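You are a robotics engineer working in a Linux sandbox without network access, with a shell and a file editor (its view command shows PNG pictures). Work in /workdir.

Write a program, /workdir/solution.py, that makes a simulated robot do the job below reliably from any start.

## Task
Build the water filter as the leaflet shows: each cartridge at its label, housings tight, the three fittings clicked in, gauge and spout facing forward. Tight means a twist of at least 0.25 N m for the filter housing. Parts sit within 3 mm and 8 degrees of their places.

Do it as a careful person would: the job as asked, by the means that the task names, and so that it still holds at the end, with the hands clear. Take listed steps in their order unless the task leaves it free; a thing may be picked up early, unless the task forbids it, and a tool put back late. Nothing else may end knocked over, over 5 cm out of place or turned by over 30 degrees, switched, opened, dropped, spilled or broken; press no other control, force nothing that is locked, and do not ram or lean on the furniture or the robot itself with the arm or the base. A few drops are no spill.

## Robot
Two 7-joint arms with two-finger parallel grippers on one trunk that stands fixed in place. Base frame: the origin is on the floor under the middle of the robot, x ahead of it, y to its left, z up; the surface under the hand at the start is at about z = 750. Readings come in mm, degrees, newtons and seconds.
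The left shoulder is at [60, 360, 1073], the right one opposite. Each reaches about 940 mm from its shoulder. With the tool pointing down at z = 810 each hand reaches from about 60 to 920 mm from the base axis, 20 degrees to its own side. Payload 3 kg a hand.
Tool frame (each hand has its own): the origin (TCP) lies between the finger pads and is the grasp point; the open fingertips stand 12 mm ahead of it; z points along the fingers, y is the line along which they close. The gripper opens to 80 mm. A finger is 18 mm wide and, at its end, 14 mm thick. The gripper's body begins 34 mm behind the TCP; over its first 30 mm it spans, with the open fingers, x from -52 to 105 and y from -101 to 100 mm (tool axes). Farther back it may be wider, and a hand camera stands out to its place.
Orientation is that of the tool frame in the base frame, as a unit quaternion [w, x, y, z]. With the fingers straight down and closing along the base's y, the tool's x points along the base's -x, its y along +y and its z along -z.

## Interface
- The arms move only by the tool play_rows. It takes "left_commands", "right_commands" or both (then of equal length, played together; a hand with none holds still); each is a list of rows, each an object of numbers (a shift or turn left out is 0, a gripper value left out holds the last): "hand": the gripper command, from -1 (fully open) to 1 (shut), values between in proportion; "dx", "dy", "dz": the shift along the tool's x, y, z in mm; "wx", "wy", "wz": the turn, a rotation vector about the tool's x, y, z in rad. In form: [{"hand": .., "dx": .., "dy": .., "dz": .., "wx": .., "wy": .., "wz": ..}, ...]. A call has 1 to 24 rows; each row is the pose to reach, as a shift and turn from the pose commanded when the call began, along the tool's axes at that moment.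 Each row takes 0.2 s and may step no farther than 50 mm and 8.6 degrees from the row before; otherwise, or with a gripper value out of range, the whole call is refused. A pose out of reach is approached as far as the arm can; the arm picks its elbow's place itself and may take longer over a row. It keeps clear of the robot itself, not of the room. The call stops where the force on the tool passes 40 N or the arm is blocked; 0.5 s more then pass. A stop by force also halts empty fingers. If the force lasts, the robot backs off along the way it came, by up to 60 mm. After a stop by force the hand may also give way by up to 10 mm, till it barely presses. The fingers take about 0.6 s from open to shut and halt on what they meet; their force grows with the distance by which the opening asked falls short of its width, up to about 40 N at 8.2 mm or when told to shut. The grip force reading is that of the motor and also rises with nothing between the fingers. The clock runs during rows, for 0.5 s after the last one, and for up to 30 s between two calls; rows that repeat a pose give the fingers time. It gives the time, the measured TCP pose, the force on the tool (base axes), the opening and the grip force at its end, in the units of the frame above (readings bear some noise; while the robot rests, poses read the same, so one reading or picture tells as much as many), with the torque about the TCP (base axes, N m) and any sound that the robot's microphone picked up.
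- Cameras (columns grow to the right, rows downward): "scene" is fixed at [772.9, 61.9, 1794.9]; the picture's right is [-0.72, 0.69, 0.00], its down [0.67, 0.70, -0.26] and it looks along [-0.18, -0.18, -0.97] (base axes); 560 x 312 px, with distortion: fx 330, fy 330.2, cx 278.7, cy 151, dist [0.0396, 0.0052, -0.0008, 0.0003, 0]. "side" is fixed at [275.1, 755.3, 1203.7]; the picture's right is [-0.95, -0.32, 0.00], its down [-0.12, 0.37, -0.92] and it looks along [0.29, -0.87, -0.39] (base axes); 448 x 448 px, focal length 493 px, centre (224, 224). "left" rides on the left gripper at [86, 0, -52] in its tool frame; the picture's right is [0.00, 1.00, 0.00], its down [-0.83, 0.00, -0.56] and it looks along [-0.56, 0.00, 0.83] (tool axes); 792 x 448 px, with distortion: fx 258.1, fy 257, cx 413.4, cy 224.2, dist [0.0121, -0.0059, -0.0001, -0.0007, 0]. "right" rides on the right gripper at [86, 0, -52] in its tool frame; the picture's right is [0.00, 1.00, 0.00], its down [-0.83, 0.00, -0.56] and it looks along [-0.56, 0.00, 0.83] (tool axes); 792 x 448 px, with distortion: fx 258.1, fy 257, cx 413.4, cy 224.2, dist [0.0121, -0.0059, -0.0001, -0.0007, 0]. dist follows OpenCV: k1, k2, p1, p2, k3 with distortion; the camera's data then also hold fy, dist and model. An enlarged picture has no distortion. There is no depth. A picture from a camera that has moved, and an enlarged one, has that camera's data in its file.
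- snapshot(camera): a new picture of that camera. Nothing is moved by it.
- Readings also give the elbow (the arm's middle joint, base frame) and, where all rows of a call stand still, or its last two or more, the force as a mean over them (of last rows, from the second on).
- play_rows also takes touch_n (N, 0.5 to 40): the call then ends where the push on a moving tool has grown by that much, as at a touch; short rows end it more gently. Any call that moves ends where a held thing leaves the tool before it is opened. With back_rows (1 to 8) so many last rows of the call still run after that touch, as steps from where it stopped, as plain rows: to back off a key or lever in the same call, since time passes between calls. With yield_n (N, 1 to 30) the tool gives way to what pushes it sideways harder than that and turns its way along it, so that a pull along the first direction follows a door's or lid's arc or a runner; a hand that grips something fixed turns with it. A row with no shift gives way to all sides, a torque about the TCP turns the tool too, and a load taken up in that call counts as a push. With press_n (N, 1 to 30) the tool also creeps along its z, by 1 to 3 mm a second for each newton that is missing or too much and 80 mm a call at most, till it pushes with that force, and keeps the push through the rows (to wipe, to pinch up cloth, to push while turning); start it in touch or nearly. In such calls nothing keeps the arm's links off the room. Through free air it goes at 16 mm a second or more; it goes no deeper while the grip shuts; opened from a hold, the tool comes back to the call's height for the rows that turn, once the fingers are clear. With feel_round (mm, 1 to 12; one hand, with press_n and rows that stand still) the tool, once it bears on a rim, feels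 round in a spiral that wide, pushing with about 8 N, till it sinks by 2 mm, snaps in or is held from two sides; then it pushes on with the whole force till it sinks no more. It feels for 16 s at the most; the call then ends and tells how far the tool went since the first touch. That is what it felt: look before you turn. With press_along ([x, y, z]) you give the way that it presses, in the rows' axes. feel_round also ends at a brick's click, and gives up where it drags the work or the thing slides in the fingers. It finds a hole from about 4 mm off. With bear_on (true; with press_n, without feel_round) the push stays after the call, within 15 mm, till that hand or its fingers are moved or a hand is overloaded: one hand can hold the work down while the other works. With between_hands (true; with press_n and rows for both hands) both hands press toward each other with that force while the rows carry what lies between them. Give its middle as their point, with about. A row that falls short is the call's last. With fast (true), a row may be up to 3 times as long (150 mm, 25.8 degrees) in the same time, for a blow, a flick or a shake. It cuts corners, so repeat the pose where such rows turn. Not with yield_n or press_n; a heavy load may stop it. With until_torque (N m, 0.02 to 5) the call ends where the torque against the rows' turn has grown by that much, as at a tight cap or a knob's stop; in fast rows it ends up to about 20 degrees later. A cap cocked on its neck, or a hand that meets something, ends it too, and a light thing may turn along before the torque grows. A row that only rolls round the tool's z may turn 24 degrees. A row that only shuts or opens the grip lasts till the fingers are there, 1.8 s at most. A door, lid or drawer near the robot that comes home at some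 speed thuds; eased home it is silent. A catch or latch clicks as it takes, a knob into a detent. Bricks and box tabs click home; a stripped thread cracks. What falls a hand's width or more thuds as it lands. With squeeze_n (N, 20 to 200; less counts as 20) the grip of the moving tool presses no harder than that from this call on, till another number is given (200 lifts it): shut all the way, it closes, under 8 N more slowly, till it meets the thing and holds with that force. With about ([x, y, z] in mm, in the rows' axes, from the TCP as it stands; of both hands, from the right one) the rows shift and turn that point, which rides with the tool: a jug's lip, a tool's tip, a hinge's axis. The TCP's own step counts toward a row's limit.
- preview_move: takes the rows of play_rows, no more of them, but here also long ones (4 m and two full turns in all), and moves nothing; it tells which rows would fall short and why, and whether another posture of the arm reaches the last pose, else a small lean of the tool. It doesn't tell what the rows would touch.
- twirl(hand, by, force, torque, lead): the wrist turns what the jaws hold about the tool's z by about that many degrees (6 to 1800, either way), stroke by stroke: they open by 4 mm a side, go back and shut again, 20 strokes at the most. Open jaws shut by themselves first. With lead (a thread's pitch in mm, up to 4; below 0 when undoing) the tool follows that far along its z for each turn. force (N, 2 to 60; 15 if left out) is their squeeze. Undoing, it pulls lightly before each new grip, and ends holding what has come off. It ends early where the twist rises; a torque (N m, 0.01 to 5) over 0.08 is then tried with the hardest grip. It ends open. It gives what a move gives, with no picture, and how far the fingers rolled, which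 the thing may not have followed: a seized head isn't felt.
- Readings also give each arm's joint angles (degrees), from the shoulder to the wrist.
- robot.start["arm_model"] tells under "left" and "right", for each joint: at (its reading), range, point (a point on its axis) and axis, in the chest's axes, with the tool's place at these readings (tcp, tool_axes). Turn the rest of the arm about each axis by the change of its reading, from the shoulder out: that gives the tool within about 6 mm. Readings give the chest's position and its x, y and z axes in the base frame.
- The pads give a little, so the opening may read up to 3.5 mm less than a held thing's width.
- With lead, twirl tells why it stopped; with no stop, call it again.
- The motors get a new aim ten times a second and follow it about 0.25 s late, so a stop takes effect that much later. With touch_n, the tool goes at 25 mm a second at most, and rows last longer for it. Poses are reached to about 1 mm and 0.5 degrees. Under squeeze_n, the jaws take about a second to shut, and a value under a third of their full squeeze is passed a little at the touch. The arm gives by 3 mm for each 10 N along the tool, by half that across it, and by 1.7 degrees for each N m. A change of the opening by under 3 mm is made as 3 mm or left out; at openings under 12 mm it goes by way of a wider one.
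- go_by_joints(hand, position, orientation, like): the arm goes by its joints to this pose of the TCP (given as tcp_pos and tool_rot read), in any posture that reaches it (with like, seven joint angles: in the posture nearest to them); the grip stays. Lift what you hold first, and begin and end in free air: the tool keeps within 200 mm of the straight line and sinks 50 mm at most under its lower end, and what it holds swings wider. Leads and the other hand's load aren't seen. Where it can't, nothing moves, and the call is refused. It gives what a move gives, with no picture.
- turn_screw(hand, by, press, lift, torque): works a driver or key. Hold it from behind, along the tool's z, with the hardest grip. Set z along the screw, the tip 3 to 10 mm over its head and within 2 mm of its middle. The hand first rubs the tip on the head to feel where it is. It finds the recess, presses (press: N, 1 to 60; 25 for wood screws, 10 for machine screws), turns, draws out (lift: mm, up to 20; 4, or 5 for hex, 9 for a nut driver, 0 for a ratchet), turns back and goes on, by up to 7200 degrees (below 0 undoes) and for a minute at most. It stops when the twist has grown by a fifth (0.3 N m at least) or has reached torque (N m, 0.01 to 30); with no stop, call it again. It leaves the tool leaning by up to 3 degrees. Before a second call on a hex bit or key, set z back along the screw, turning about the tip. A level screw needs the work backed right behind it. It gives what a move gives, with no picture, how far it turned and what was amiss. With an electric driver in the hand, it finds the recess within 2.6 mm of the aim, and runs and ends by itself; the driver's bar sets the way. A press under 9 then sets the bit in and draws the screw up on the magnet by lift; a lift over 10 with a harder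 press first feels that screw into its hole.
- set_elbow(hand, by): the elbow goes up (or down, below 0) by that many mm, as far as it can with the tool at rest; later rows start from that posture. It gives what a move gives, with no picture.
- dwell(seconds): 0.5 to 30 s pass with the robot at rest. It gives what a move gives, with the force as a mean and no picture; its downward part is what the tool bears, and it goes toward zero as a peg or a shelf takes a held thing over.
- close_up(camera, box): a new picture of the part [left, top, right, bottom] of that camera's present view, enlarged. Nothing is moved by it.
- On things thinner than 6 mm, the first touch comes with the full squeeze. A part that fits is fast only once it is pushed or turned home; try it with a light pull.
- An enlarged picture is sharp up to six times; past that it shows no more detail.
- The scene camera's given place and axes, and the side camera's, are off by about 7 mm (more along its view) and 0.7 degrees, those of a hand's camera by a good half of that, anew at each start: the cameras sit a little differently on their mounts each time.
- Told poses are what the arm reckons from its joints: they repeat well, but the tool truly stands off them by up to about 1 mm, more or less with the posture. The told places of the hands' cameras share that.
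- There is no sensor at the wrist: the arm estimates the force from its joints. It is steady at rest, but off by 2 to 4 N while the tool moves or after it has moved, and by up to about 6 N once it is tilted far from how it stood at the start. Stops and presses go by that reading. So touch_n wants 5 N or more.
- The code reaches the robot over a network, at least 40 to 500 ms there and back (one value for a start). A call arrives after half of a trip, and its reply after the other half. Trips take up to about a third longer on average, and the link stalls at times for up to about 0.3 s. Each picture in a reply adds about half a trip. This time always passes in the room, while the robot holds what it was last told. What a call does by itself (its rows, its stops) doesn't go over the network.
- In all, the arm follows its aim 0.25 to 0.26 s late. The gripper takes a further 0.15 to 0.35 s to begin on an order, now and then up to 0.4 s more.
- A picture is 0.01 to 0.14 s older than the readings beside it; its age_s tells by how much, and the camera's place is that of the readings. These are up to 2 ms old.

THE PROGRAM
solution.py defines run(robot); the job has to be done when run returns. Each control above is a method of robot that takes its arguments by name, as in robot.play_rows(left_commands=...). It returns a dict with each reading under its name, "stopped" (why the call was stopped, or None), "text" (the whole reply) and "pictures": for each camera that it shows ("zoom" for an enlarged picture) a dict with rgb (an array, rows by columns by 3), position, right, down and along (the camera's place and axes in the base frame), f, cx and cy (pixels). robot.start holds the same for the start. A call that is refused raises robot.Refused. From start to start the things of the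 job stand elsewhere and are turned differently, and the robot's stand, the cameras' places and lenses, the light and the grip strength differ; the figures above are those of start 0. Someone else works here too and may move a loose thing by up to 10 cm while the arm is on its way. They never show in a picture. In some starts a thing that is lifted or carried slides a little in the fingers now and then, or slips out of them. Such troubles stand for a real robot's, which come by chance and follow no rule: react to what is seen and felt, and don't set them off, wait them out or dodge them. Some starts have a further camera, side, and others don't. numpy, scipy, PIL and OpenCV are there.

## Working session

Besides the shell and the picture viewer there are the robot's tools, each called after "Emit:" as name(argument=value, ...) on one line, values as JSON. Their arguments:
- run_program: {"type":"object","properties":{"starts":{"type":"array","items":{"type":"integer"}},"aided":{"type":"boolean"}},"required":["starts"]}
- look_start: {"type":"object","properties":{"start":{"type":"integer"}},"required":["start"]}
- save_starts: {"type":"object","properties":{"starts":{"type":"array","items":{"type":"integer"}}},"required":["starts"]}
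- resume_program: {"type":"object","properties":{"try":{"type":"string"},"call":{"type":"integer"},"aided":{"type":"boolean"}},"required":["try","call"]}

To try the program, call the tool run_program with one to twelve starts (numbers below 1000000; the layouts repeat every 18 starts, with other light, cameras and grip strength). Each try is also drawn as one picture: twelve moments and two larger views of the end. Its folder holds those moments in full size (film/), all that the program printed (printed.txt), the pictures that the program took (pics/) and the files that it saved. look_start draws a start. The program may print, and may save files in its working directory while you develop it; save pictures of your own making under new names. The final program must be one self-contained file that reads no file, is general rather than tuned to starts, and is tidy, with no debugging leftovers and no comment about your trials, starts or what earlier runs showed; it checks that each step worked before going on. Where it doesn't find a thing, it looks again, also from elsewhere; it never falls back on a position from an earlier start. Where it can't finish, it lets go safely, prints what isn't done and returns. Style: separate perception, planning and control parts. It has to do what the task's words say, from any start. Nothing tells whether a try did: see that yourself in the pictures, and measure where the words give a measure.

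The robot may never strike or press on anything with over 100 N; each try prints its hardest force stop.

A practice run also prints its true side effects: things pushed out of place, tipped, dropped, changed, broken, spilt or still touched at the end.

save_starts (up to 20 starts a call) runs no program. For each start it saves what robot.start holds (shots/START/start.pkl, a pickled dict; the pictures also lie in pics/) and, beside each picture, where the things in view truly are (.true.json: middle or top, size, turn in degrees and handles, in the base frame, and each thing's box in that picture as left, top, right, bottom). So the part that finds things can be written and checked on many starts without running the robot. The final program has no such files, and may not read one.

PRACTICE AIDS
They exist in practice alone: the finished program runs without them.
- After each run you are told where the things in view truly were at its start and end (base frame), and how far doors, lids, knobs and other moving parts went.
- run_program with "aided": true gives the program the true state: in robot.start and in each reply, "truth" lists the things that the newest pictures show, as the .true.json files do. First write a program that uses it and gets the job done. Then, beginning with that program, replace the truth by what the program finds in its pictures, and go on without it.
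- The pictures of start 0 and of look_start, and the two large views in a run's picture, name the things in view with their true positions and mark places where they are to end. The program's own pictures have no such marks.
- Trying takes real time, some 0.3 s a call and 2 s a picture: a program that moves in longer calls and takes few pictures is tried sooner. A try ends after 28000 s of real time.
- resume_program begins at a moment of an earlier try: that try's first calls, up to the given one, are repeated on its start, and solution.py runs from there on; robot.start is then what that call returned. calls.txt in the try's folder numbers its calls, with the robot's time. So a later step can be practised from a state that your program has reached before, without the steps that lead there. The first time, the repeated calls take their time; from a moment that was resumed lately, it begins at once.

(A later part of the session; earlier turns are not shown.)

Emit:
run_program(starts=[54,55,56,57,58,59,60,61,62,63,64,65], aided=true)

```text
start 54: the program ran to its end; ended at 2433 s after 1123 calls; force stops 0; side effects: none; picture: runs/024_start54/film.png
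truly, at the start (base frame, mm): sealing ring middle [495.0, 50.0, 765.0], turned -90.0 degrees; sediment cartridge middle [777.0, 129.0, 791.0], turned -172.0 degrees; end cap middle [625.0, 260.0, 761.0], turned -90.0 degrees; sealing ring middle [495.0, -35.0, 765.0], turned -90.0 degrees; carbon cartridge middle [630.0, 180.0, 793.0], turned -90.0 degrees; end cap middle [545.0, 265.0, 761.0], turned -90.0 degrees; sealing ring middle [495.0, -120.0, 765.0], turned -90.0 degrees; mineral cartridge middle [710.0, 260.0, 793.0], turned -90.0 degrees; end cap middle [545.0, 180.0, 761.0], turned -90.0 degrees; filter housing middle [713.0, -259.0, 783.0], turned -133.0 degrees; filter housing middle [710.0, -372.0, 782.0], turned -90.0 degrees; filter housing middle [569.0, -325.0, 783.0], turned 81.0 degrees; hose connector middle [462.0, 178.0, 763.0], turned -89.0 degrees; pressure gauge middle [480.0, 251.0, 763.0], turned 67.0 degrees; spout middle [492.0, -270.0, 815.0], turned -90.0 degrees; leaflet middle [870.0, -275.0, 883.0], turned -90.0 degrees
truly, at the end (base frame, mm): sealing ring middle [658.0, 49.0, 783.0], turned -82.0 degrees; sediment cartridge middle [657.0, 49.0, 833.0], turned 159.0 degrees; end cap middle [656.0, -121.0, 868.0], turned -120.0 degrees; sealing ring middle [658.0, -121.0, 783.0], turned 141.0 degrees; carbon cartridge middle [657.0, -36.0, 833.0], turned -110.0 degrees; end cap middle [657.0, 49.0, 868.0], turned -108.0 degrees; sealing ring middle [658.0, -36.0, 783.0], turned -91.0 degrees; mineral cartridge middle [657.0, -121.0, 833.0], turned -134.0 degrees; end cap middle [657.0, -36.0, 868.0], turned 140.0 degrees; filter housing middle [657.0, -121.0, 833.0], turned -4.0 degrees; filter housing middle [657.0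, -36.0, 833.0], turned -49.0 degrees; filter housing middle [657.0, 49.0, 833.0], turned -80.0 degrees; hose connector middle [624.0, 104.0, 805.0], turned 136.0 degrees; pressure gauge middle [677.0, 104.0, 813.0], turned -90.0 degrees; spout middle [597.0, -175.0, 842.0], turned -91.0 degrees; spray bottle trigger middle [680.0, -658.0, 975.0], turned to -0.0 degrees (shut 0.0, open 20.0)
truly, parts that move: red hot water paddle turns from 0 (shut) to 20 (open) degrees: -0 at the start, -0 to -0 on the way, -0 at the end; spray bottle trigger turns from 0 (shut) to 20 (open) degrees: -0 at the start, -0 to -0 on the way, -0 at the end
#74 t147 Setback: DROP ring row 5/12 at [612.0, -5.0, 843.0].
#144 t279 Setback: the ring is not seated.
#165 t341 Setback: the ring is not seated.
#185 t400 Setback: the ring is not seated.
#205 t460 Setback: the ring is not seated.
#225 t520 Setback: the ring is not seated.
#246 t581 Setback: the ring is not seated.
#266 t639 Setback: the ring is not seated.
#288 t701 Setback: the ring is not seated.
#308 t762 Setback: the ring is not seated.
#330 t830 Setback: the ring is not seated.
#362 t909 Setback: the fingers did not close on the mineral.
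#454 t1065 Setback: DROP cap row 9/18 at [626.0, -27.0, 905.0].
#503 t1168 Setback: DROP cap row 9/18 at [632.0, 44.0, 905.0].
#556 t1273 Setback: DROP cap row 3/15 at [613.0, 83.0, 890.0].
#613 t1400 Setback: DROP housing row 25/29 at [590.0, -340.0, 806.0].
#720 t1643 Setback: DROP housing row 27/36 at [590.0, -328.0, 825.0].
#830 t1881 Setback: DROP housing row 21/40 at [692.0, -269.0, 864.0].
#970 t2149 Setback: DROP gauge row 9/11 at [644.0, 248.0, 788.0].
#1046 t2305 Setback: DROP connector row 16/18 at [539.0, 265.0, 791.0].
#1123 t2433 The water filter is built.
calls 1123 pics 271 t 2433 cpu 922

start 55: the program ran to its end; ended at 2096 s after 755 calls; force stops 0; side effects: none; picture: runs/024_start55/film.png
truly, at the start (base frame, mm): sealing ring middle [495.0, 0.0, 765.0], turned -90.0 degrees; sediment cartridge middle [840.0, 94.0, 788.0], turned -134.0 degrees; end cap middle [640.0, 207.0, 761.0], turned 28.0 degrees; sealing ring middle [495.0, -85.0, 765.0], turned -90.0 degrees; carbon cartridge middle [630.0, 130.0, 793.0], turned -90.0 degrees; end cap middle [530.0, 201.0, 761.0], turned 41.0 degrees; sealing ring middle [495.0, -170.0, 765.0], turned -90.0 degrees; mineral cartridge middle [726.0, 221.0, 793.0], turned 45.0 degrees; end cap middle [545.0, 130.0, 761.0], turned -90.0 degrees; filter housing middle [700.0, -300.0, 802.0], turned -90.0 degrees; filter housing middle [700.0, -385.0, 802.0], turned -90.0 degrees; filter housing middle [620.0, -342.0, 802.0], turned -90.0 degrees; hose connector middle [442.0, 109.0, 763.0], turned -84.0 degrees; pressure gauge middle [455.0, 192.0, 763.0], turned -96.0 degrees; spout middle [493.0, -320.0, 815.0], turned -90.0 degrees; filter kit board middle [590.0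, -85.0, 759.0], turned -90.0 degrees
truly, at the end (base frame, mm): sealing ring middle [657.0, 1.0, 783.0], turned -98.0 degrees; sediment cartridge middle [840.0, 94.0, 788.0], turned -134.0 degrees; end cap middle [640.0, 207.0, 761.0], turned 28.0 degrees; sealing ring middle [657.0, -85.0, 783.0], turned -107.0 degrees; carbon cartridge middle [630.0, 130.0, 793.0], turned -90.0 degrees; end cap middle [530.0, 201.0, 761.0], turned 41.0 degrees; sealing ring middle [654.0, -169.0, 792.0], turned -109.0 degrees; mineral cartridge middle [726.0, 221.0, 793.0], turned 45.0 degrees; end cap middle [545.0, 130.0, 761.0], turned -90.0 degrees; filter housing middle [700.0, -300.0, 802.0], turned -90.0 degrees; filter housing middle [700.0, -385.0, 802.0], turned -90.0 degrees; filter housing middle [620.0, -342.0, 802.0], turned -90.0 degrees; hose connector middle [442.0, 109.0, 763.0], turned -84.0 degrees; pressure gauge middle [455.0, 192.0, 763.0], turned -96.0 degrees; spout middle [493.0, -320.0, 815.0], turned -90.0 degrees; spray bottle trigger middle [681.0, -707.0, 975.0], turned to -0.0 degrees (shut 0.0, open 20.0)
truly, parts that move: red hot water paddle turns from 0 (shut) to 20 (open) degrees: -0 at the start, -0 to -0 on the way, -0 at the end; spray bottle trigger turns from 0 (shut) to 20 (open) degrees: -0 at the start, -0 to -0 on the way, -0 at the end
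#74 t140 Setback: DROP ring row 8/12 at [689.0, -100.0, 843.0].
#99 t205 Setback: the ring is not seated.
#120 t266 Setback: the ring is not seated.
#141 t329 Setback: the ring is not seated.
#162 t387 Setback: the ring is not seated.
#183 t448 Setback: the ring is not seated.
#204 t510 Setback: the ring is not seated.
#225 t572 Setback: the ring is not seated.
#246 t633 Setback: the ring is not seated.
#269 t694 Setback: the ring is not seated.
#290 t758 Setback: the ring is not seated.
#312 t822 Setback: the ring is not seated.
#333 t884 Setback: the ring is not seated.
#355 t950 Setback: the ring is not seated.
#376 t1014 Setback: the ring is not seated.
#399 t1085 Setback: the ring is not seated.
#421 t1153 Setback: the ring is not seated.
#443 t1217 Setback: the ring is not seated.
#464 t1282 Setback: the ring is not seated.
#487 t1352 Setback: the ring is not seated.
#509 t1416 Setback: the ring is not seated.
#533 t1489 Setback: the ring is not seated.
#556 t1556 Setback: the ring is not seated.
#578 t1619 Setback: the ring is not seated.
#625 t1726 Setback: the ring is not seated.
#646 t1786 Setback: the ring is not seated.
#667 t1846 Setback: the ring is not seated.
#689 t1910 Setback: the ring is not seated.
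#710 t1969 Setback: the ring is not seated.
#731 t2029 Setback: the ring is not seated.
#753 t2091 Setback: the ring is not seated.
#755 t2096 Not done: ring, mineral, carbon, sediment, cap, cap, cap, housing, housing, housing, gauge, connector, spout.
calls 755 pics 271 t 2096 cpu 1199

start 56: the program ran to its end; ended at 1781 s after 563 calls; force stops 0; side effects: none; picture: runs/024_start56/film.png
truly, at the start (base frame, mm): sealing ring middle [595.0, 50.0, 765.0], turned -90.0 degrees; sediment cartridge middle [871.0, 126.0, 791.0], turned 124.0 degrees; end cap middle [725.0, 260.0, 761.0], turned -90.0 degrees; sealing ring middle [595.0, -35.0, 765.0], turned -90.0 degrees; carbon cartridge middle [730.0, 180.0, 793.0], turned -90.0 degrees; end cap middle [645.0, 265.0, 761.0], turned -90.0 degrees; sealing ring middle [595.0, -120.0, 765.0], turned -90.0 degrees; mineral cartridge middle [810.0, 260.0, 793.0], turned -90.0 degrees; end cap middle [645.0, 180.0, 761.0], turned -90.0 degrees; filter housing middle [800.0, -250.0, 802.0], turned -90.0 degrees; filter housing middle [794.0, -356.0, 783.0], turned -169.0 degrees; filter housing middle [681.0, -310.0, 783.0], turned -145.0 degrees; hose connector middle [554.0, 262.0, 763.0], turned -34.0 degrees; pressure gauge middle [565.0, 220.0, 787.0], turned -90.0 degrees; spout middle [592.0, -270.0, 815.0], turned -90.0 degrees; old toothbrush middle [780.0, -510.0, 758.0], turned -86.0 degrees
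truly, at the end (base frame, mm): sealing ring middle [758.0, 50.0, 783.0], turned -86.0 degrees; sediment cartridge middle [757.0, 50.0, 833.0], turned 82.0 degrees; end cap middle [725.0, 260.0, 761.0], turned -90.0 degrees; sealing ring middle [758.0, -35.0, 783.0], turned -117.0 degrees; carbon cartridge middle [757.0, -35.0, 833.0], turned -130.0 degrees; end cap middle [645.0, 265.0, 761.0], turned -90.0 degrees; sealing ring middle [757.0, -120.0, 783.0], turned -74.0 degrees; mineral cartridge middle [843.0, 73.0, 775.0], turned -95.0 degrees; end cap middle [645.0, 180.0, 761.0], turned -90.0 degrees; filter housing middle [800.0, -250.0, 802.0], turned -90.0 degrees; filter housing middle [795.0, -356.0, 783.0], turned -169.0 degrees; filter housing middle [681.0, -310.0, 783.0], turned -145.0 degrees; hose connector middle [554.0, 262.0, 763.0], turned -34.0 degrees; pressure gauge middle [565.0, 220.0, 787.0], turned -90.0 degrees; spout middle [592.0, -270.0, 815.0], turned -90.0 degrees
truly, parts that move: red hot water paddle turns from 0 (shut) to 20 (open) degrees: -0 at the start, -0 to -0 on the way, -0 at the end
#103 t189 Setback: DROP ring row 4/12 at [689.0, -92.0, 844.0].
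#162 t306 Setback: DROP mineral row 9/19 at [790.0, 7.0, 891.0].
#220 t419 Setback: no mineral is seen where a hand can take it.
#233 t438 Setback: no mineral is seen where a hand can take it.
#245 t486 Setback: no mineral is seen where a hand can take it.
#257 t534 Setback: no mineral is seen where a hand can take it.
#269 t583 Setback: no mineral is seen where a hand can take it.
#282 t632 Setback: no mineral is seen where a hand can take it.
#294 t680 Setback: no mineral is seen where a hand can take it.
#306 t727 Setback: no mineral is seen where a hand can take it.
#318 t775 Setback: no mineral is seen where a hand can take it.
#330 t824 Setback: no mineral is seen where a hand can take it.
#342 t873 Setback: no mineral is seen where a hand can take it.
#354 t921 Setback: no mineral is seen where a hand can take it.
#367 t973 Setback: no mineral is seen where a hand can take it.
#379 t1019 Setback: no mineral is seen where a hand can take it.
#391 t1064 Setback: no mineral is seen where a hand can take it.
#403 t1113 Setback: no mineral is seen where a hand can take it.
#415 t1163 Setback: no mineral is seen where a hand can take it.
#427 t1212 Setback: no mineral is seen where a hand can take it.
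#440 t1264 Setback: no mineral is seen where a hand can take it.
#453 t1312 Setback: no mineral is seen where a hand can take it.
#465 t1359 Setback: no mineral is seen where a hand can take it.
#477 t1408 Setback: no mineral is seen where a hand can take it.
#489 t1456 Setback: no mineral is seen where a hand can take it.
#501 t1504 Setback: no mineral is seen where a hand can take it.
#514 t1554 Setback: no mineral is seen where a hand can take it.
#526 t1602 Setback: no mineral is seen where a hand can take it.
#538 t1651 Setback: no mineral is seen where a hand can take it.
#550 t1700 Setback: no mineral is seen where a hand can take it.
#562 t1748 Setback: no mineral is seen where a hand can take it.
#563 t1781 Not done: mineral, cap, cap, cap, housing, housing, housing, gauge, connector, spout.
calls 563 pics 203 t 1781 cpu 1078

start 57: the program ran to its end; ended at 1725 s after 568 calls; force stops 1, the hardest at 40 N; side effects: none; picture: runs/024_start57/film.png
truly, at the start (base frame, mm): sealing ring middle [495.0, 150.0, 765.0], turned -90.0 degrees; sediment cartridge middle [750.0, 221.0, 793.0], turned 136.0 degrees; end cap middle [632.0, 370.0, 761.0], turned 87.0 degrees; sealing ring middle [495.0, 65.0, 765.0], turned -90.0 degrees; carbon cartridge middle [630.0, 280.0, 793.0], turned -90.0 degrees; end cap middle [560.0, 354.0, 761.0], turned -30.0 degrees; sealing ring middle [495.0, -20.0, 765.0], turned -90.0 degrees; mineral cartridge middle [710.0, 360.0, 793.0], turned -90.0 degrees; end cap middle [544.0, 220.0, 761.0], turned -170.0 degrees; filter housing middle [700.0, -150.0, 802.0], turned -90.0 degrees; filter housing middle [730.0, -232.0, 783.0], turned -87.0 degrees; filter housing middle [584.0, -190.0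, 783.0], turned 21.0 degrees; hose connector middle [568.0, 292.0, 763.0], turned 11.0 degrees; pressure gauge middle [465.0, 320.0, 787.0], turned -90.0 degrees; spout middle [492.0, -170.0, 815.0], turned -90.0 degrees; leaflet middle [870.0, -175.0, 883.0], turned -90.0 degrees
truly, at the end (base frame, mm): sealing ring middle [656.0, -20.0, 783.0], turned -5.0 degrees; sediment cartridge middle [657.0, 150.0, 833.0], turned 121.0 degrees; end cap middle [632.0, 370.0, 761.0], turned 87.0 degrees; sealing ring middle [658.0, 150.0, 783.0], turned -61.0 degrees; carbon cartridge middle [931.0, 133.0, 770.0], turned 16.0 degrees; end cap middle [560.0, 354.0, 761.0], turned -30.0 degrees; sealing ring middle [658.0, 64.0, 783.0], turned -77.0 degrees; mineral cartridge middle [657.0, -20.0, 833.0], turned -120.0 degrees; end cap middle [544.0, 220.0, 761.0], turned -170.0 degrees; filter housing middle [700.0, -150.0, 802.0], turned -90.0 degrees; filter housing middle [730.0, -232.0, 783.0], turned -87.0 degrees; filter housing middle [584.0, -190.0, 783.0], turned 21.0 degrees; hose connector middle [568.0, 292.0, 763.0], turned 11.0 degrees; pressure gauge middle [465.0, 320.0, 787.0], turned -90.0 degrees; spout middle [493.0, -170.0, 815.0], turned -90.0 degrees; spray bottle trigger middle [680.0, -558.0, 975.0], turned to -0.0 degrees (shut 0.0, open 20.0)
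truly, parts that move: spray bottle trigger turns from 0 (shut) to 20 (open) degrees: -0 at the start, -0 to -0 on the way, -0 at the end; red hot water paddle turns from 0 (shut) to 20 (open) degrees: -0 at the start, -0 to -0 on the way, -0 at the end
#97 t176 Setback: DROP ring row 11/14 at [664.0, -55.0, 845.0].
#170 t315 Setback: DROP carbon row 10/15 at [671.0, 46.0, 903.0].
#197 t382 Setback: DROP sediment row 5/11 at [693.0, 157.0, 893.0].
#234 t456 Setback: no carbon is seen where a hand can take it.
#247 t474 Setback: no carbon is seen where a hand can take it.
#259 t522 Setback: no carbon is seen where a hand can take it.
#271 t568 Setback: no carbon is seen where a hand can take it.
#283 t615 Setback: no carbon is seen where a hand can take it.
#296 t665 Setback: no carbon is seen where a hand can take it.
#308 t712 Setback: no carbon is seen where a hand can take it.
#320 t756 Setback: no carbon is seen where a hand can take it.
#333 t803 Setback: no carbon is seen where a hand can take it.
#345 t849 Setback: no carbon is seen where a hand can take it.
#357 t895 Setback: no carbon is seen where a hand can take it.
#369 t939 Setback: no carbon is seen where a hand can take it.
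#382 t986 Setback: no carbon is seen where a hand can take it.
#394 t1033 Setback: no carbon is seen where a hand can take it.
#406 t1079 Setback: no carbon is seen where a hand can take it.
#419 t1127 Setback: no carbon is seen where a hand can take it.
#431 t1175 Setback: no carbon is seen where a hand can take it.
#444 t1224 Setback: no carbon is seen where a hand can take it.
#456 t1272 Setback: no carbon is seen where a hand can take it.
#468 t1318 Setback: no carbon is seen where a hand can take it.
#480 t1364 Setback: no carbon is seen where a hand can take it.
#493 t1412 Setback: no carbon is seen where a hand can take it.
#505 t1458 Setback: no carbon is seen where a hand can take it.
#517 t1503 Setback: no carbon is seen where a hand can take it.
#529 t1551 Setback: no carbon is seen where a hand can take it.
#541 t1597 Setback: no carbon is seen where a hand can take it.
#554 t1643 Setback: no carbon is seen where a hand can take it.
#567 t1692 Setback: no carbon is seen where a hand can take it.
#568 t1724 Not done: carbon, cap, cap, cap, housing, housing, housing, gauge, connector, spout.
calls 568 pics 203 t 1724 cpu 1087

start 58: the program ran to its end; ended at 2248 s after 722 calls; force stops 0; side effects: none; picture: runs/024_start58/film.png
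truly, at the start (base frame, mm): sealing ring middle [645.0, 100.0, 765.0], turned -90.0 degrees; sediment cartridge middle [922.0, 216.0, 791.0], turned 156.0 degrees; end cap middle [775.0, 310.0, 761.0], turned -90.0 degrees; sealing ring middle [645.0, 15.0, 765.0], turned -90.0 degrees; carbon cartridge middle [780.0, 230.0, 793.0], turned -90.0 degrees; end cap middle [695.0, 315.0, 761.0], turned -90.0 degrees; sealing ring middle [645.0, -70.0, 765.0], turned -90.0 degrees; mineral cartridge middle [860.0, 310.0, 793.0], turned -90.0 degrees; end cap middle [695.0, 230.0, 761.0], turned -90.0 degrees; filter housing middle [850.0, -200.0, 802.0], turned -90.0 degrees; filter housing middle [854.0, -271.0, 783.0], turned -27.0 degrees; filter housing middle [770.0, -242.0, 802.0], turned -90.0 degrees; hose connector middle [613.0, 217.0, 763.0], turned 82.0 degrees; pressure gauge middle [634.0, 322.0, 763.0], turned 78.0 degrees; spout middle [642.0, -220.0, 815.0], turned -90.0 degrees; filter kit board middle [740.0, 15.0, 759.0], turned -90.0 degrees
truly, at the end (base frame, mm): sealing ring middle [807.0, 15.0, 783.0], turned -24.0 degrees; sediment cartridge middle [808.0, 100.0, 833.0], turned 85.0 degrees; end cap middle [800.0, -32.0, 801.0], turned 46.0 degrees; sealing ring middle [807.0, 100.0, 783.0], turned -74.0 degrees; carbon cartridge middle [807.0, 15.0, 833.0], turned -70.0 degrees; end cap middle [807.0, 100.0, 868.0], turned -139.0 degrees; sealing ring middle [808.0, -71.0, 783.0], turned -75.0 degrees; mineral cartridge middle [807.0, -70.0, 833.0], turned -67.0 degrees; end cap middle [807.0, 15.0, 868.0], turned -20.0 degrees; filter housing middle [850.0, -200.0, 802.0], turned -90.0 degrees; filter housing middle [854.0, -271.0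, 783.0], turned -27.0 degrees; filter housing middle [770.0, -242.0, 802.0], turned -90.0 degrees; hose connector middle [613.0, 217.0, 763.0], turned 82.0 degrees; pressure gauge middle [634.0, 322.0, 763.0], turned 78.0 degrees; spout middle [643.0, -220.0, 815.0], turned -90.0 degrees
truly, parts that move: red hot water paddle turns from 0 (shut) to 20 (open) degrees: -0 at the start, -0 to -0 on the way, -0 at the end
#99 t216 Setback: DROP ring row 6/12 at [789.0, -36.0, 845.0].
#151 t342 Setback: DROP mineral row 1/19 at [859.0, 282.0, 845.0].
#200 t458 Setback: DROP carbon row 8/15 at [807.0, 62.0, 893.0].
#330 t724 Setback: DROP cap row 13/19 at [809.0, -44.0, 907.0].
#379 t842 Setback: DROP cap row 2/15 at [722.0, 270.0, 811.0].
#416 t934 Setback: no cap is seen where a hand can take it.
#428 t956 Setback: no cap is seen where a hand can take it.
#440 t1010 Setback: no cap is seen where a hand can take it.
#452 t1061 Setback: no cap is seen where a hand can take it.
#465 t1115 Setback: no cap is seen where a hand can take it.
#477 t1167 Setback: no cap is seen where a hand can take it.
#489 t1219 Setback: no cap is seen where a hand can take it.
#501 t1271 Setback: no cap is seen where a hand can take it.
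#513 t1324 Setback: no cap is seen where a hand can take it.
#525 t1375 Setback: no cap is seen where a hand can take it.
#537 t1425 Setback: no cap is seen where a hand can take it.
#550 t1479 Setback: no cap is seen where a hand can take it.
#562 t1529 Setback: no cap is seen where a hand can take it.
#574 t1581 Setback: no cap is seen where a hand can take it.
#586 t1635 Setback: no cap is seen where a hand can take it.
#598 t1688 Setback: no cap is seen where a hand can take it.
#611 t1744 Setback: no cap is seen where a hand can take it.
#623 t1791 Setback: no cap is seen where a hand can take it.
#636 t1844 Setback: no cap is seen where a hand can take it.
#648 t1897 Setback: no cap is seen where a hand can take it.
#660 t1951 Setback: no cap is seen where a hand can take it.
#672 t2004 Setback: no cap is seen where a hand can take it.
#684 t2056 Setback: no cap is seen where a hand can take it.
#696 t2106 Setback: no cap is seen where a hand can take it.
#708 t2159 Setback: no cap is seen where a hand can take it.
#721 t2215 Setback: no cap is seen where a hand can take it.
#722 t2248 Not done: cap, housing, housing, housing, gauge, connector, spout.
calls 722 pics 236 t 2248 cpu 1023

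start 59: the program ran to its end; ended at 2123 s after 737 calls; force stops 0; side effects: none; picture: runs/024_start59/film.png
truly, at the start (base frame, mm): sealing ring middle [595.0, 50.0, 765.0], turned -90.0 degrees; sediment cartridge middle [840.0, 144.0, 793.0], turned 147.0 degrees; end cap middle [725.0, 260.0, 761.0], turned -90.0 degrees; sealing ring middle [595.0, -35.0, 765.0], turned -90.0 degrees; carbon cartridge middle [730.0, 180.0, 793.0], turned -90.0 degrees; end cap middle [645.0, 265.0, 761.0], turned -90.0 degrees; sealing ring middle [595.0, -120.0, 765.0], turned -90.0 degrees; mineral cartridge middle [810.0, 260.0, 793.0], turned -90.0 degrees; end cap middle [609.0, 134.0, 761.0], turned -140.0 degrees; filter housing middle [817.0, -258.0, 783.0], turned -65.0 degrees; filter housing middle [800.0, -335.0, 802.0], turned -90.0 degrees; filter housing middle [702.0, -316.0, 783.0], turned 41.0 degrees; hose connector middle [597.0, 203.0, 763.0], turned -80.0 degrees; pressure gauge middle [558.0, 256.0, 763.0], turned -102.0 degrees; spout middle [593.0, -270.0, 815.0], turned -90.0 degrees; spray bottle trigger middle [781.0, -657.0, 975.0], turned to -0.0 degrees (shut 0.0, open 20.0)
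truly, at the end (base frame, mm): sealing ring middle [758.0, 50.0, 783.0], turned -97.0 degrees; sediment cartridge middle [757.0, 50.0, 833.0], turned 128.0 degrees; end cap middle [753.0, 59.0, 877.0], turned 142.0 degrees; sealing ring middle [757.0, -120.0, 783.0], turned -56.0 degrees; carbon cartridge middle [757.0, -35.0, 833.0], turned -140.0 degrees; end cap middle [757.0, -35.0, 868.0], turned -10.0 degrees; sealing ring middle [758.0, -35.0, 783.0], turned -60.0 degrees; mineral cartridge middle [757.0, -120.0, 833.0], turned -59.0 degrees; end cap middle [757.0, -119.0, 868.0], turned -121.0 degrees; filter housing middle [817.0, -258.0, 783.0], turned -65.0 degrees; filter housing middle [800.0, -335.0, 802.0], turned -90.0 degrees; filter housing middle [702.0, -316.0, 783.0], turned 41.0 degrees; hose connector middle [597.0, 203.0, 763.0], turned -80.0 degrees; pressure gauge middle [558.0, 256.0, 763.0], turned -102.0 degrees; spout middle [593.0, -270.0, 815.0], turned -90.0 degrees
truly, parts that move: spray bottle trigger turns from 0 (shut) to 20 (open) degrees: -0 at the start, -0 to -0 on the way, -0 at the end; red hot water paddle turns from 0 (shut) to 20 (open) degrees: -0 at the start, -0 to -0 on the way, -0 at the end
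#74 t158 Setback: DROP ring row 3/12 at [654.0, -8.0, 826.0].
#129 t264 Setback: the fingers did not close on the ring.
#222 t435 Setback: DROP sediment row 0/11 at [840.0, 144.0, 862.0].
#294 t580 Setback: DROP cap row 10/18 at [761.0, 19.0, 908.0].
#374 t766 Setback: the cap does not go into its place.
#429 t883 Setback: DROP cap row 9/15 at [759.0, 36.0, 910.0].
#443 t903 Setback: no cap is seen where a hand can take it.
#455 t950 Setback: no cap is seen where a hand can take it.
#467 t999 Setback: no cap is seen where a hand can take it.
#480 t1053 Setback: no cap is seen where a hand can take it.
#492 t1103 Setback: no cap is seen where a hand can take it.
#504 t1153 Setback: no cap is seen where a hand can take it.
#517 t1203 Setback: no cap is seen where a hand can take it.
#529 t1253 Setback: no cap is seen where a hand can take it.
#541 t1302 Setback: no cap is seen where a hand can take it.
#553 t1353 Setback: no cap is seen where a hand can take it.
#565 t1403 Setback: no cap is seen where a hand can take it.
#577 t1451 Setback: no cap is seen where a hand can take it.
#589 t1500 Setback: no cap is seen where a hand can take it.
#602 t1550 Setback: no cap is seen where a hand can take it.
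#614 t1597 Setback: no cap is seen where a hand can take it.
#626 t1644 Setback: no cap is seen where a hand can take it.
#638 t1692 Setback: no cap is seen where a hand can take it.
#650 t1740 Setback: no cap is seen where a hand can take it.
#663 t1791 Setback: no cap is seen where a hand can take it.
#675 t1841 Setback: no cap is seen where a hand can take it.
#688 t1892 Setback: no cap is seen where a hand can take it.
#700 t1942 Setback: no cap is seen where a hand can take it.
#712 t1992 Setback: no cap is seen where a hand can take it.
#724 t2041 Setback: no cap is seen where a hand can take it.
#736 t2090 Setback: no cap is seen where a hand can take it.
#737 t2123 Not done: cap, housing, housing, housing, gauge, connector, spout.
calls 737 pics 242 t 2123 cpu 1146

start 60: the program ran to its end; ended at 1883 s after 599 calls; force stops 0; side effects: filter carbon on the floor; picture: runs/024_start60/film.png
truly, at the start (base frame, mm): sealing ring middle [645.0, 150.0, 765.0], turned -90.0 degrees; sediment cartridge middle [886.0, 238.0, 793.0], turned 3.0 degrees; end cap middle [791.0, 353.0, 761.0], turned 103.0 degrees; sealing ring middle [645.0, 65.0, 765.0], turned -90.0 degrees; carbon cartridge middle [780.0, 280.0, 793.0], turned -90.0 degrees; end cap middle [695.0, 365.0, 761.0], turned -90.0 degrees; sealing ring middle [645.0, -20.0, 765.0], turned -90.0 degrees; mineral cartridge middle [860.0, 360.0, 793.0], turned -90.0 degrees; end cap middle [695.0, 280.0, 761.0], turned -90.0 degrees; filter housing middle [850.0, -150.0, 802.0], turned -90.0 degrees; filter housing middle [850.0, -235.0, 802.0], turned -90.0 degrees; filter housing middle [770.0, -192.0, 802.0], turned -90.0 degrees; hose connector middle [627.0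, 215.0, 763.0], turned -94.0 degrees; pressure gauge middle [615.0, 320.0, 787.0], turned -90.0 degrees; spout middle [642.0, -170.0, 815.0], turned -90.0 degrees; filter kit board middle [740.0, 65.0, 759.0], turned -90.0 degrees
truly, at the end (base frame, mm): sealing ring middle [807.0, 150.0, 783.0], turned -137.0 degrees; sediment cartridge middle [807.0, 149.0, 833.0], turned -6.0 degrees; end cap middle [782.0, 364.0, 761.0], turned 108.0 degrees; sealing ring middle [808.0, -20.0, 783.0], turned -138.0 degrees; carbon cartridge middle [770.0, 473.0, 20.0], turned 66.0 degrees; end cap middle [695.0, 365.0, 761.0], turned -90.0 degrees; sealing ring middle [807.0, 65.0, 783.0], turned -63.0 degrees; mineral cartridge middle [925.0, 72.0, 772.0], turned -23.0 degrees; end cap middle [695.0, 280.0, 761.0], turned -90.0 degrees; filter housing middle [850.0, -150.0, 802.0], turned -90.0 degrees; filter housing middle [850.0, -235.0, 802.0], turned -90.0 degrees; filter housing middle [770.0, -192.0, 802.0], turned -90.0 degrees; hose connector middle [627.0, 215.0, 763.0], turned -94.0 degrees; pressure gauge middle [615.0, 320.0, 787.0], turned -90.0 degrees; spout middle [642.0, -170.0, 815.0], turned -90.0 degrees
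truly, parts that move: red hot water paddle turns from 0 (shut) to 20 (open) degrees: -0 at the start, -0 to -0 on the way, -0 at the end; spray bottle trigger turns from 0 (shut) to 20 (open) degrees: -0 at the start, -0 to -0 on the way, -0 at the end
#126 t230 Setback: DROP mineral row 11/19 at [821.0, 58.0, 892.0].
#154 t305 Setback: DROP carbon row 5/14 at [805.0, 169.0, 892.0].
#181 t377 Setback: DROP sediment row 1/11 at [888.0, 241.0, 861.0].
#204 t444 Setback: the carbon is not where it was.
#241 t530 Setback: no mineral is seen where a hand can take it.
#261 t590 Setback: the carbon is not where it was.
#274 t610 Setback: no mineral is seen where a hand can take it.
#286 t660 Setback: no mineral is seen where a hand can take it.
#309 t756 Setback: the fingers did not close on the carbon.
#324 t782 Setback: no mineral is seen where a hand can take it.
#336 t830 Setback: no mineral is seen where a hand can take it.
#356 t923 Setback: the carbon is not where it was.
#369 t944 Setback: no mineral is seen where a hand can take it.
#381 t994 Setback: no mineral is seen where a hand can take it.
#393 t1041 Setback: no mineral is seen where a hand can take it.
#406 t1092 Setback: no mineral is seen where a hand can take it.
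#418 t1143 Setback: no mineral is seen where a hand can take it.
#438 t1233 Setback: the carbon is not where it was.
#451 t1254 Setback: no mineral is seen where a hand can take it.
#463 t1302 Setback: no mineral is seen where a hand can take it.
#475 t1349 Setback: no mineral is seen where a hand can take it.
#488 t1402 Setback: no mineral is seen where a hand can take it.
#500 t1450 Setback: no mineral is seen where a hand can take it.
#512 t1497 Setback: no mineral is seen where a hand can take it.
#524 t1545 Setback: no mineral is seen where a hand can take it.
#536 t1593 Setback: no mineral is seen where a hand can take it.
#548 t1643 Setback: no mineral is seen where a hand can take it.
#560 t1692 Setback: no mineral is seen where a hand can take it.
#573 t1746 Setback: no mineral is seen where a hand can take it.
#585 t1793 Setback: no mineral is seen where a hand can take it.
#597 t1842 Setback: no mineral is seen where a hand can take it.
#599 t1882 Not done: mineral, carbon, cap, cap, cap, housing, housing, housing, gauge, connector, spout.
calls 599 pics 207 t 1882 cpu 1533

start 61: the program ran to its end; ended at 1781 s after 572 calls; force stops 0; side effects: none; picture: runs/024_start61/film.png
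truly, at the start (base frame, mm): sealing ring middle [495.0, 100.0, 765.0], turned -90.0 degrees; sediment cartridge middle [860.0, 197.0, 788.0], turned -163.0 degrees; end cap middle [641.0, 283.0, 761.0], turned -58.0 degrees; sealing ring middle [495.0, 15.0, 765.0], turned -90.0 degrees; carbon cartridge middle [613.0, 213.0, 793.0], turned 92.0 degrees; end cap middle [545.0, 315.0, 761.0], turned -90.0 degrees; sealing ring middle [495.0, -70.0, 765.0], turned -90.0 degrees; mineral cartridge middle [710.0, 310.0, 793.0], turned -90.0 degrees; end cap middle [535.0, 244.0, 761.0], turned 43.0 degrees; filter housing middle [700.0, -200.0, 802.0], turned -90.0 degrees; filter housing middle [700.0, -285.0, 802.0], turned -90.0 degrees; filter housing middle [600.0, -269.0, 783.0], turned -47.0 degrees; hose connector middle [494.0, 154.0, 763.0], turned -106.0 degrees; pressure gauge middle [429.0, 290.0, 763.0], turned 14.0 degrees; spout middle [492.0, -220.0, 815.0], turned -90.0 degrees; filter base middle [642.0, 15.0, 783.0], turned -90.0 degrees
truly, at the end (base frame, mm): sealing ring middle [657.0, -71.0, 783.0], turned -48.0 degrees; sediment cartridge middle [657.0, 100.0, 833.0], turned 148.0 degrees; end cap middle [621.0, 228.0, 761.0], turned -57.0 degrees; sealing ring middle [657.0, 99.0, 783.0], turned -71.0 degrees; carbon cartridge middle [657.0, 15.0, 833.0], turned 71.0 degrees; end cap middle [545.0, 315.0, 761.0], turned -90.0 degrees; sealing ring middle [657.0, 14.0, 783.0], turned -94.0 degrees; mineral cartridge middle [737.0, -37.0, 775.0], turned -148.0 degrees; end cap middle [535.0, 244.0, 761.0], turned 43.0 degrees; filter housing middle [700.0, -200.0, 802.0], turned -90.0 degrees; filter housing middle [700.0, -285.0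, 802.0], turned -90.0 degrees; filter housing middle [600.0, -269.0, 783.0], turned -47.0 degrees; hose connector middle [494.0, 154.0, 763.0], turned -106.0 degrees; pressure gauge middle [429.0, 289.0, 763.0], turned 14.0 degrees; spout middle [492.0, -220.0, 815.0], turned -90.0 degrees; spray bottle trigger middle [680.0, -608.0, 975.0], turned to -0.0 degrees (shut 0.0, open 20.0)
truly, parts that move: spray bottle trigger turns from 0 (shut) to 20 (open) degrees: -0 at the start, -0 to -0 on the way, -0 at the end; red hot water paddle turns from 0 (shut) to 20 (open) degrees: -0 at the start, -0 to -0 on the way, -0 at the end
#126 t230 Setback: DROP mineral row 13/19 at [678.0, -59.0, 892.0].
#154 t303 Setback: DROP carbon row 9/15 at [670.0, 28.0, 892.0].
#230 t444 Setback: no mineral is seen where a hand can take it.
#244 t466 Setback: no mineral is seen where a hand can take it.
#256 t511 Setback: no mineral is seen where a hand can take it.
#268 t558 Setback: no mineral is seen where a hand can take it.
#280 t605 Setback: no mineral is seen where a hand can take it.
#292 t652 Setback: no mineral is seen where a hand can take it.
#304 t699 Setback: no mineral is seen where a hand can take it.
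#316 t744 Setback: no mineral is seen where a hand can take it.
#328 t792 Setback: no mineral is seen where a hand can take it.
#340 t838 Setback: no mineral is seen where a hand can take it.
#352 t884 Setback: no mineral is seen where a hand can take it.
#365 t934 Setback: no mineral is seen where a hand can take it.
#377 t982 Setback: no mineral is seen where a hand can take it.
#390 t1030 Setback: no mineral is seen where a hand can take it.
#402 t1078 Setback: no mineral is seen where a hand can take it.
#414 t1125 Setback: no mineral is seen where a hand can take it.
#426 t1172 Setback: no mineral is seen where a hand can take it.
#438 t1221 Setback: no mineral is seen where a hand can take it.
#450 t1270 Setback: no mineral is seen where a hand can take it.
#462 t1318 Setback: no mineral is seen where a hand can take it.
#474 t1368 Setback: no mineral is seen where a hand can take it.
#486 t1414 Setback: no mineral is seen where a hand can take it.
#498 t1461 Setback: no mineral is seen where a hand can take it.
#511 t1511 Setback: no mineral is seen where a hand can take it.
#523 t1557 Setback: no mineral is seen where a hand can take it.
#535 t1603 Setback: no mineral is seen where a hand can take it.
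#547 t1652 Setback: no mineral is seen where a hand can take it.
#559 t1700 Setback: no mineral is seen where a hand can take it.
#571 t1748 Setback: no mineral is seen where a hand can take it.
#572 t1781 Not done: mineral, cap, cap, cap, housing, housing, housing, gauge, connector, spout.
calls 572 pics 204 t 1781 cpu 1064

start 62: the program ran to its end; ended at 1765 s after 562 calls; force stops 0; side effects: none; picture: runs/024_start62/film.png
truly, at the start (base frame, mm): sealing ring middle [595.0, 150.0, 765.0], turned -90.0 degrees; sediment cartridge middle [874.0, 263.0, 791.0], turned 127.0 degrees; end cap middle [744.0, 362.0, 761.0], turned 119.0 degrees; sealing ring middle [595.0, 65.0, 765.0], turned -90.0 degrees; carbon cartridge middle [716.0, 291.0, 793.0], turned -9.0 degrees; end cap middle [645.0, 365.0, 761.0], turned -90.0 degrees; sealing ring middle [595.0, -20.0, 765.0], turned -90.0 degrees; mineral cartridge middle [810.0, 360.0, 793.0], turned -90.0 degrees; end cap middle [645.0, 280.0, 761.0], turned -90.0 degrees; filter housing middle [800.0, -150.0, 802.0], turned -90.0 degrees; filter housing middle [800.0, -235.0, 802.0], turned -90.0 degrees; filter housing middle [678.0, -206.0, 783.0], turned 113.0 degrees; hose connector middle [627.0, 203.0, 763.0], turned -9.0 degrees; pressure gauge middle [592.0, 311.0, 763.0], turned -25.0 degrees; spout middle [592.0, -170.0, 815.0], turned -90.0 degrees; old toothbrush middle [780.0, -410.0, 758.0], turned -86.0 degrees
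truly, at the end (base frame, mm): sealing ring middle [750.0, 147.0, 793.0], turned 58.0 degrees; sediment cartridge middle [874.0, 263.0, 791.0], turned 127.0 degrees; end cap middle [744.0, 362.0, 761.0], turned 119.0 degrees; sealing ring middle [758.0, 150.0, 783.0], turned -50.0 degrees; carbon cartridge middle [716.0, 291.0, 793.0], turned -9.0 degrees; end cap middle [645.0, 365.0, 761.0], turned -90.0 degrees; sealing ring middle [758.0, 65.0, 783.0], turned -76.0 degrees; mineral cartridge middle [810.0, 360.0, 793.0], turned -90.0 degrees; end cap middle [645.0, 280.0, 761.0], turned -90.0 degrees; filter housing middle [800.0, -150.0, 802.0], turned -90.0 degrees; filter housing middle [800.0, -235.0, 802.0], turned -90.0 degrees; filter housing middle [678.0, -206.0, 783.0], turned 113.0 degrees; hose connector middle [627.0, 203.0, 763.0], turned -9.0 degrees; pressure gauge middle [592.0, 311.0, 763.0], turned -25.0 degrees; spout middle [593.0, -170.0, 815.0], turned -90.0 degrees; spray bottle trigger middle [780.0, -558.0, 975.0], turned to -0.0 degrees (shut 0.0, open 20.0)
truly, parts that move: spray bottle trigger turns from 0 (shut) to 20 (open) degrees: -0 at the start, -0 to -0 on the way, -0 at the end; red hot water paddle turns from 0 (shut) to 20 (open) degrees: -0 at the start, -0 to -0 on the way, -0 at the end
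#49 t107 Setback: DROP ring row 9/12 at [771.0, 116.0, 843.0].
#73 t176 Setback: the ring is not seated.
#97 t244 Setback: the fingers met something beside the ring.
#135 t327 Setback: the ring is not seated.
#157 t393 Setback: the ring is not seated.
#179 t458 Setback: the ring is not seated.
#201 t520 Setback: the ring is not seated.
#224 t587 Setback: the ring is not seated.
#246 t650 Setback: the ring is not seated.
#268 t713 Setback: the ring is not seated.
#316 t809 Setback: no ring is seen where a hand can take it.
#329 t827 Setback: no ring is seen where a hand can take it.
#341 t872 Setback: no ring is seen where a hand can take it.
#353 t920 Setback: no ring is seen where a hand can take it.
#365 t968 Setback: no ring is seen where a hand can take it.
#378 t1018 Setback: no ring is seen where a hand can take it.
#390 t1066 Setback: no ring is seen where a hand can take it.
#402 t1112 Setback: no ring is seen where a hand can take it.
#414 t1159 Setback: no ring is seen where a hand can take it.
#427 t1205 Setback: no ring is seen where a hand can take it.
#439 t1253 Setback: no ring is seen where a hand can take it.
#451 t1301 Setback: no ring is seen where a hand can take it.
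#464 t1349 Setback: no ring is seen where a hand can take it.
#476 t1398 Setback: no ring is seen where a hand can take it.
#488 t1445 Setback: no ring is seen where a hand can take it.
#500 t1494 Setback: no ring is seen where a hand can take it.
#512 t1542 Setback: no ring is seen where a hand can take it.
#524 t1590 Setback: no ring is seen where a hand can take it.
#536 t1637 Setback: no ring is seen where a hand can take it.
#549 t1688 Setback: no ring is seen where a hand can take it.
#561 t1733 Setback: no ring is seen where a hand can take it.
#562 t1765 Not done: ring, mineral, carbon, sediment, cap, cap, cap, housing, housing, housing, gauge, connector, spout.
calls 562 pics 207 t 1765 cpu 1574

start 63: the program ran to its end; ended at 1777 s after 565 calls; force stops 1, the hardest at 40 N; side effects: none; picture: runs/024_start63/film.png
truly, at the start (base frame, mm): sealing ring middle [545.0, 100.0, 765.0], turned -90.0 degrees; sediment cartridge middle [822.0, 248.0, 791.0], turned 177.0 degrees; end cap middle [566.0, 219.0, 761.0], turned 128.0 degrees; sealing ring middle [545.0, 15.0, 765.0], turned -90.0 degrees; carbon cartridge middle [680.0, 230.0, 793.0], turned -90.0 degrees; end cap middle [595.0, 315.0, 761.0], turned -90.0 degrees; sealing ring middle [545.0, -70.0, 765.0], turned -90.0 degrees; mineral cartridge middle [760.0, 310.0, 793.0], turned -90.0 degrees; end cap middle [489.0, 201.0, 761.0], turned -154.0 degrees; filter housing middle [750.0, -200.0, 802.0], turned -90.0 degrees; filter housing middle [750.0, -285.0, 802.0], turned -90.0 degrees; filter housing middle [670.0, -242.0, 802.0], turned -90.0 degrees; hose connector middle [548.0, -148.0, 763.0], turned 34.0 degrees; pressure gauge middle [480.0,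 266.0, 763.0], turned 28.0 degrees; spout middle [542.0, -220.0, 815.0], turned -90.0 degrees; filter kit board middle [640.0, 15.0, 759.0], turned -90.0 degrees
truly, at the end (base frame, mm): sealing ring middle [708.0, 99.0, 783.0], turned -85.0 degrees; sediment cartridge middle [707.0, 100.0, 833.0], turned 149.0 degrees; end cap middle [566.0, 219.0, 761.0], turned 128.0 degrees; sealing ring middle [707.0, 15.0, 783.0], turned -82.0 degrees; carbon cartridge middle [707.0, 15.0, 833.0], turned -110.0 degrees; end cap middle [595.0, 315.0, 761.0], turned -90.0 degrees; sealing ring middle [707.0, -71.0, 783.0], turned -146.0 degrees; mineral cartridge middle [808.0, -48.0, 775.0], turned 174.0 degrees; end cap middle [489.0, 201.0, 761.0], turned -154.0 degrees; filter housing middle [750.0, -200.0, 802.0], turned -90.0 degrees; filter housing middle [750.0, -285.0, 802.0], turned -90.0 degrees; filter housing middle [670.0, -242.0, 802.0], turned -90.0 degrees; hose connector middle [548.0, -148.0, 763.0], turned 34.0 degrees; pressure gauge middle [480.0, 266.0, 763.0], turned 28.0 degrees; spout middle [543.0, -220.0, 815.0], turned -90.0 degrees; spray bottle trigger middle [730.0, -608.0, 975.0], turned to -0.0 degrees (shut 0.0, open 20.0)
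truly, parts that move: spray bottle trigger turns from 0 (shut) to 20 (open) degrees: -0 at the start, -0 to -0 on the way, -0 at the end; red hot water paddle turns from 0 (shut) to 20 (open) degrees: -0 at the start, -0 to -0 on the way, -0 at the end
#72 t142 Setback: DROP ring row 2/12 at [585.0, -9.0, 813.0].
#125 t253 Setback: DROP ring row 10/12 at [716.0, -33.0, 843.0].
#177 t365 Setback: DROP mineral row 15/19 at [712.0, -72.0, 891.0].
#235 t476 Setback: no mineral is seen where a hand can take it.
#248 t496 Setback: no mineral is seen where a hand can take it.
#260 t541 Setback: no mineral is seen where a hand can take it.
#272 t588 Setback: no mineral is seen where a hand can take it.
#284 t637 Setback: no mineral is seen where a hand can take it.
#296 t686 Setback: no mineral is seen where a hand can take it.
#308 t732 Setback: no mineral is seen where a hand can take it.
#320 t780 Setback: no mineral is seen where a hand can take it.
#332 t826 Setback: no mineral is seen where a hand can take it.
#344 t874 Setback: no mineral is seen where a hand can take it.
#357 t925 Setback: no mineral is seen where a hand can take it.
#369 t973 Setback: no mineral is seen where a hand can take it.
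#381 t1020 Setback: no mineral is seen where a hand can take it.
#393 t1069 Setback: no mineral is seen where a hand can take it.
#405 t1114 Setback: no mineral is seen where a hand can take it.
#417 t1163 Setback: no mineral is seen where a hand can take it.
#430 t1215 Setback: no mineral is seen where a hand can take it.
#442 t1263 Setback: no mineral is seen where a hand can take it.
#455 t1310 Setback: no mineral is seen where a hand can take it.
#467 t1358 Setback: no mineral is seen where a hand can take it.
#479 t1405 Setback: no mineral is seen where a hand can take it.
#491 t1453 Setback: no mineral is seen where a hand can take it.
#503 t1502 Setback: no mineral is seen where a hand can take it.
#515 t1547 Setback: no mineral is seen where a hand can take it.
#528 t1601 Setback: no mineral is seen where a hand can take it.
#540 t1649 Setback: no mineral is seen where a hand can take it.
#552 t1696 Setback: no mineral is seen where a hand can take it.
#564 t1744 Setback: no mineral is seen where a hand can take it.
#565 t1777 Not done: mineral, cap, cap, cap, housing, housing, housing, gauge, connector, spout.
calls 565 pics 203 t 1777 cpu 1077

start 64: the program ran to its end; ended at 1851 s after 949 calls; force stops 0; side effects: none; picture: runs/024_start64/film.png
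truly, at the start (base frame, mm): sealing ring middle [595.0, 50.0, 765.0], turned -90.0 degrees; sediment cartridge middle [872.0, 114.0, 791.0], turned -90.0 degrees; end cap middle [759.0, 264.0, 761.0], turned 24.0 degrees; sealing ring middle [595.0, -35.0, 765.0], turned -90.0 degrees; carbon cartridge middle [720.0, 198.0, 793.0], turned -2.0 degrees; end cap middle [639.0, 246.0, 761.0], turned 13.0 degrees; sealing ring middle [595.0, -120.0, 765.0], turned -90.0 degrees; mineral cartridge middle [826.0, 263.0, 793.0], turned 172.0 degrees; end cap middle [536.0, 183.0, 761.0], turned -1.0 degrees; filter housing middle [800.0, -250.0, 802.0], turned -90.0 degrees; filter housing middle [800.0, -335.0, 802.0], turned -90.0 degrees; filter housing middle [713.0, -308.0, 783.0], turned -133.0 degrees; hose connector middle [544.0, -10.0, 763.0], turned -49.0 degrees; pressure gauge middle [559.0, 257.0, 763.0], turned -141.0 degrees; spout middle [592.0, -270.0, 815.0], turned -90.0 degrees; filter kit board middle [690.0, -35.0, 759.0], turned -90.0 degrees
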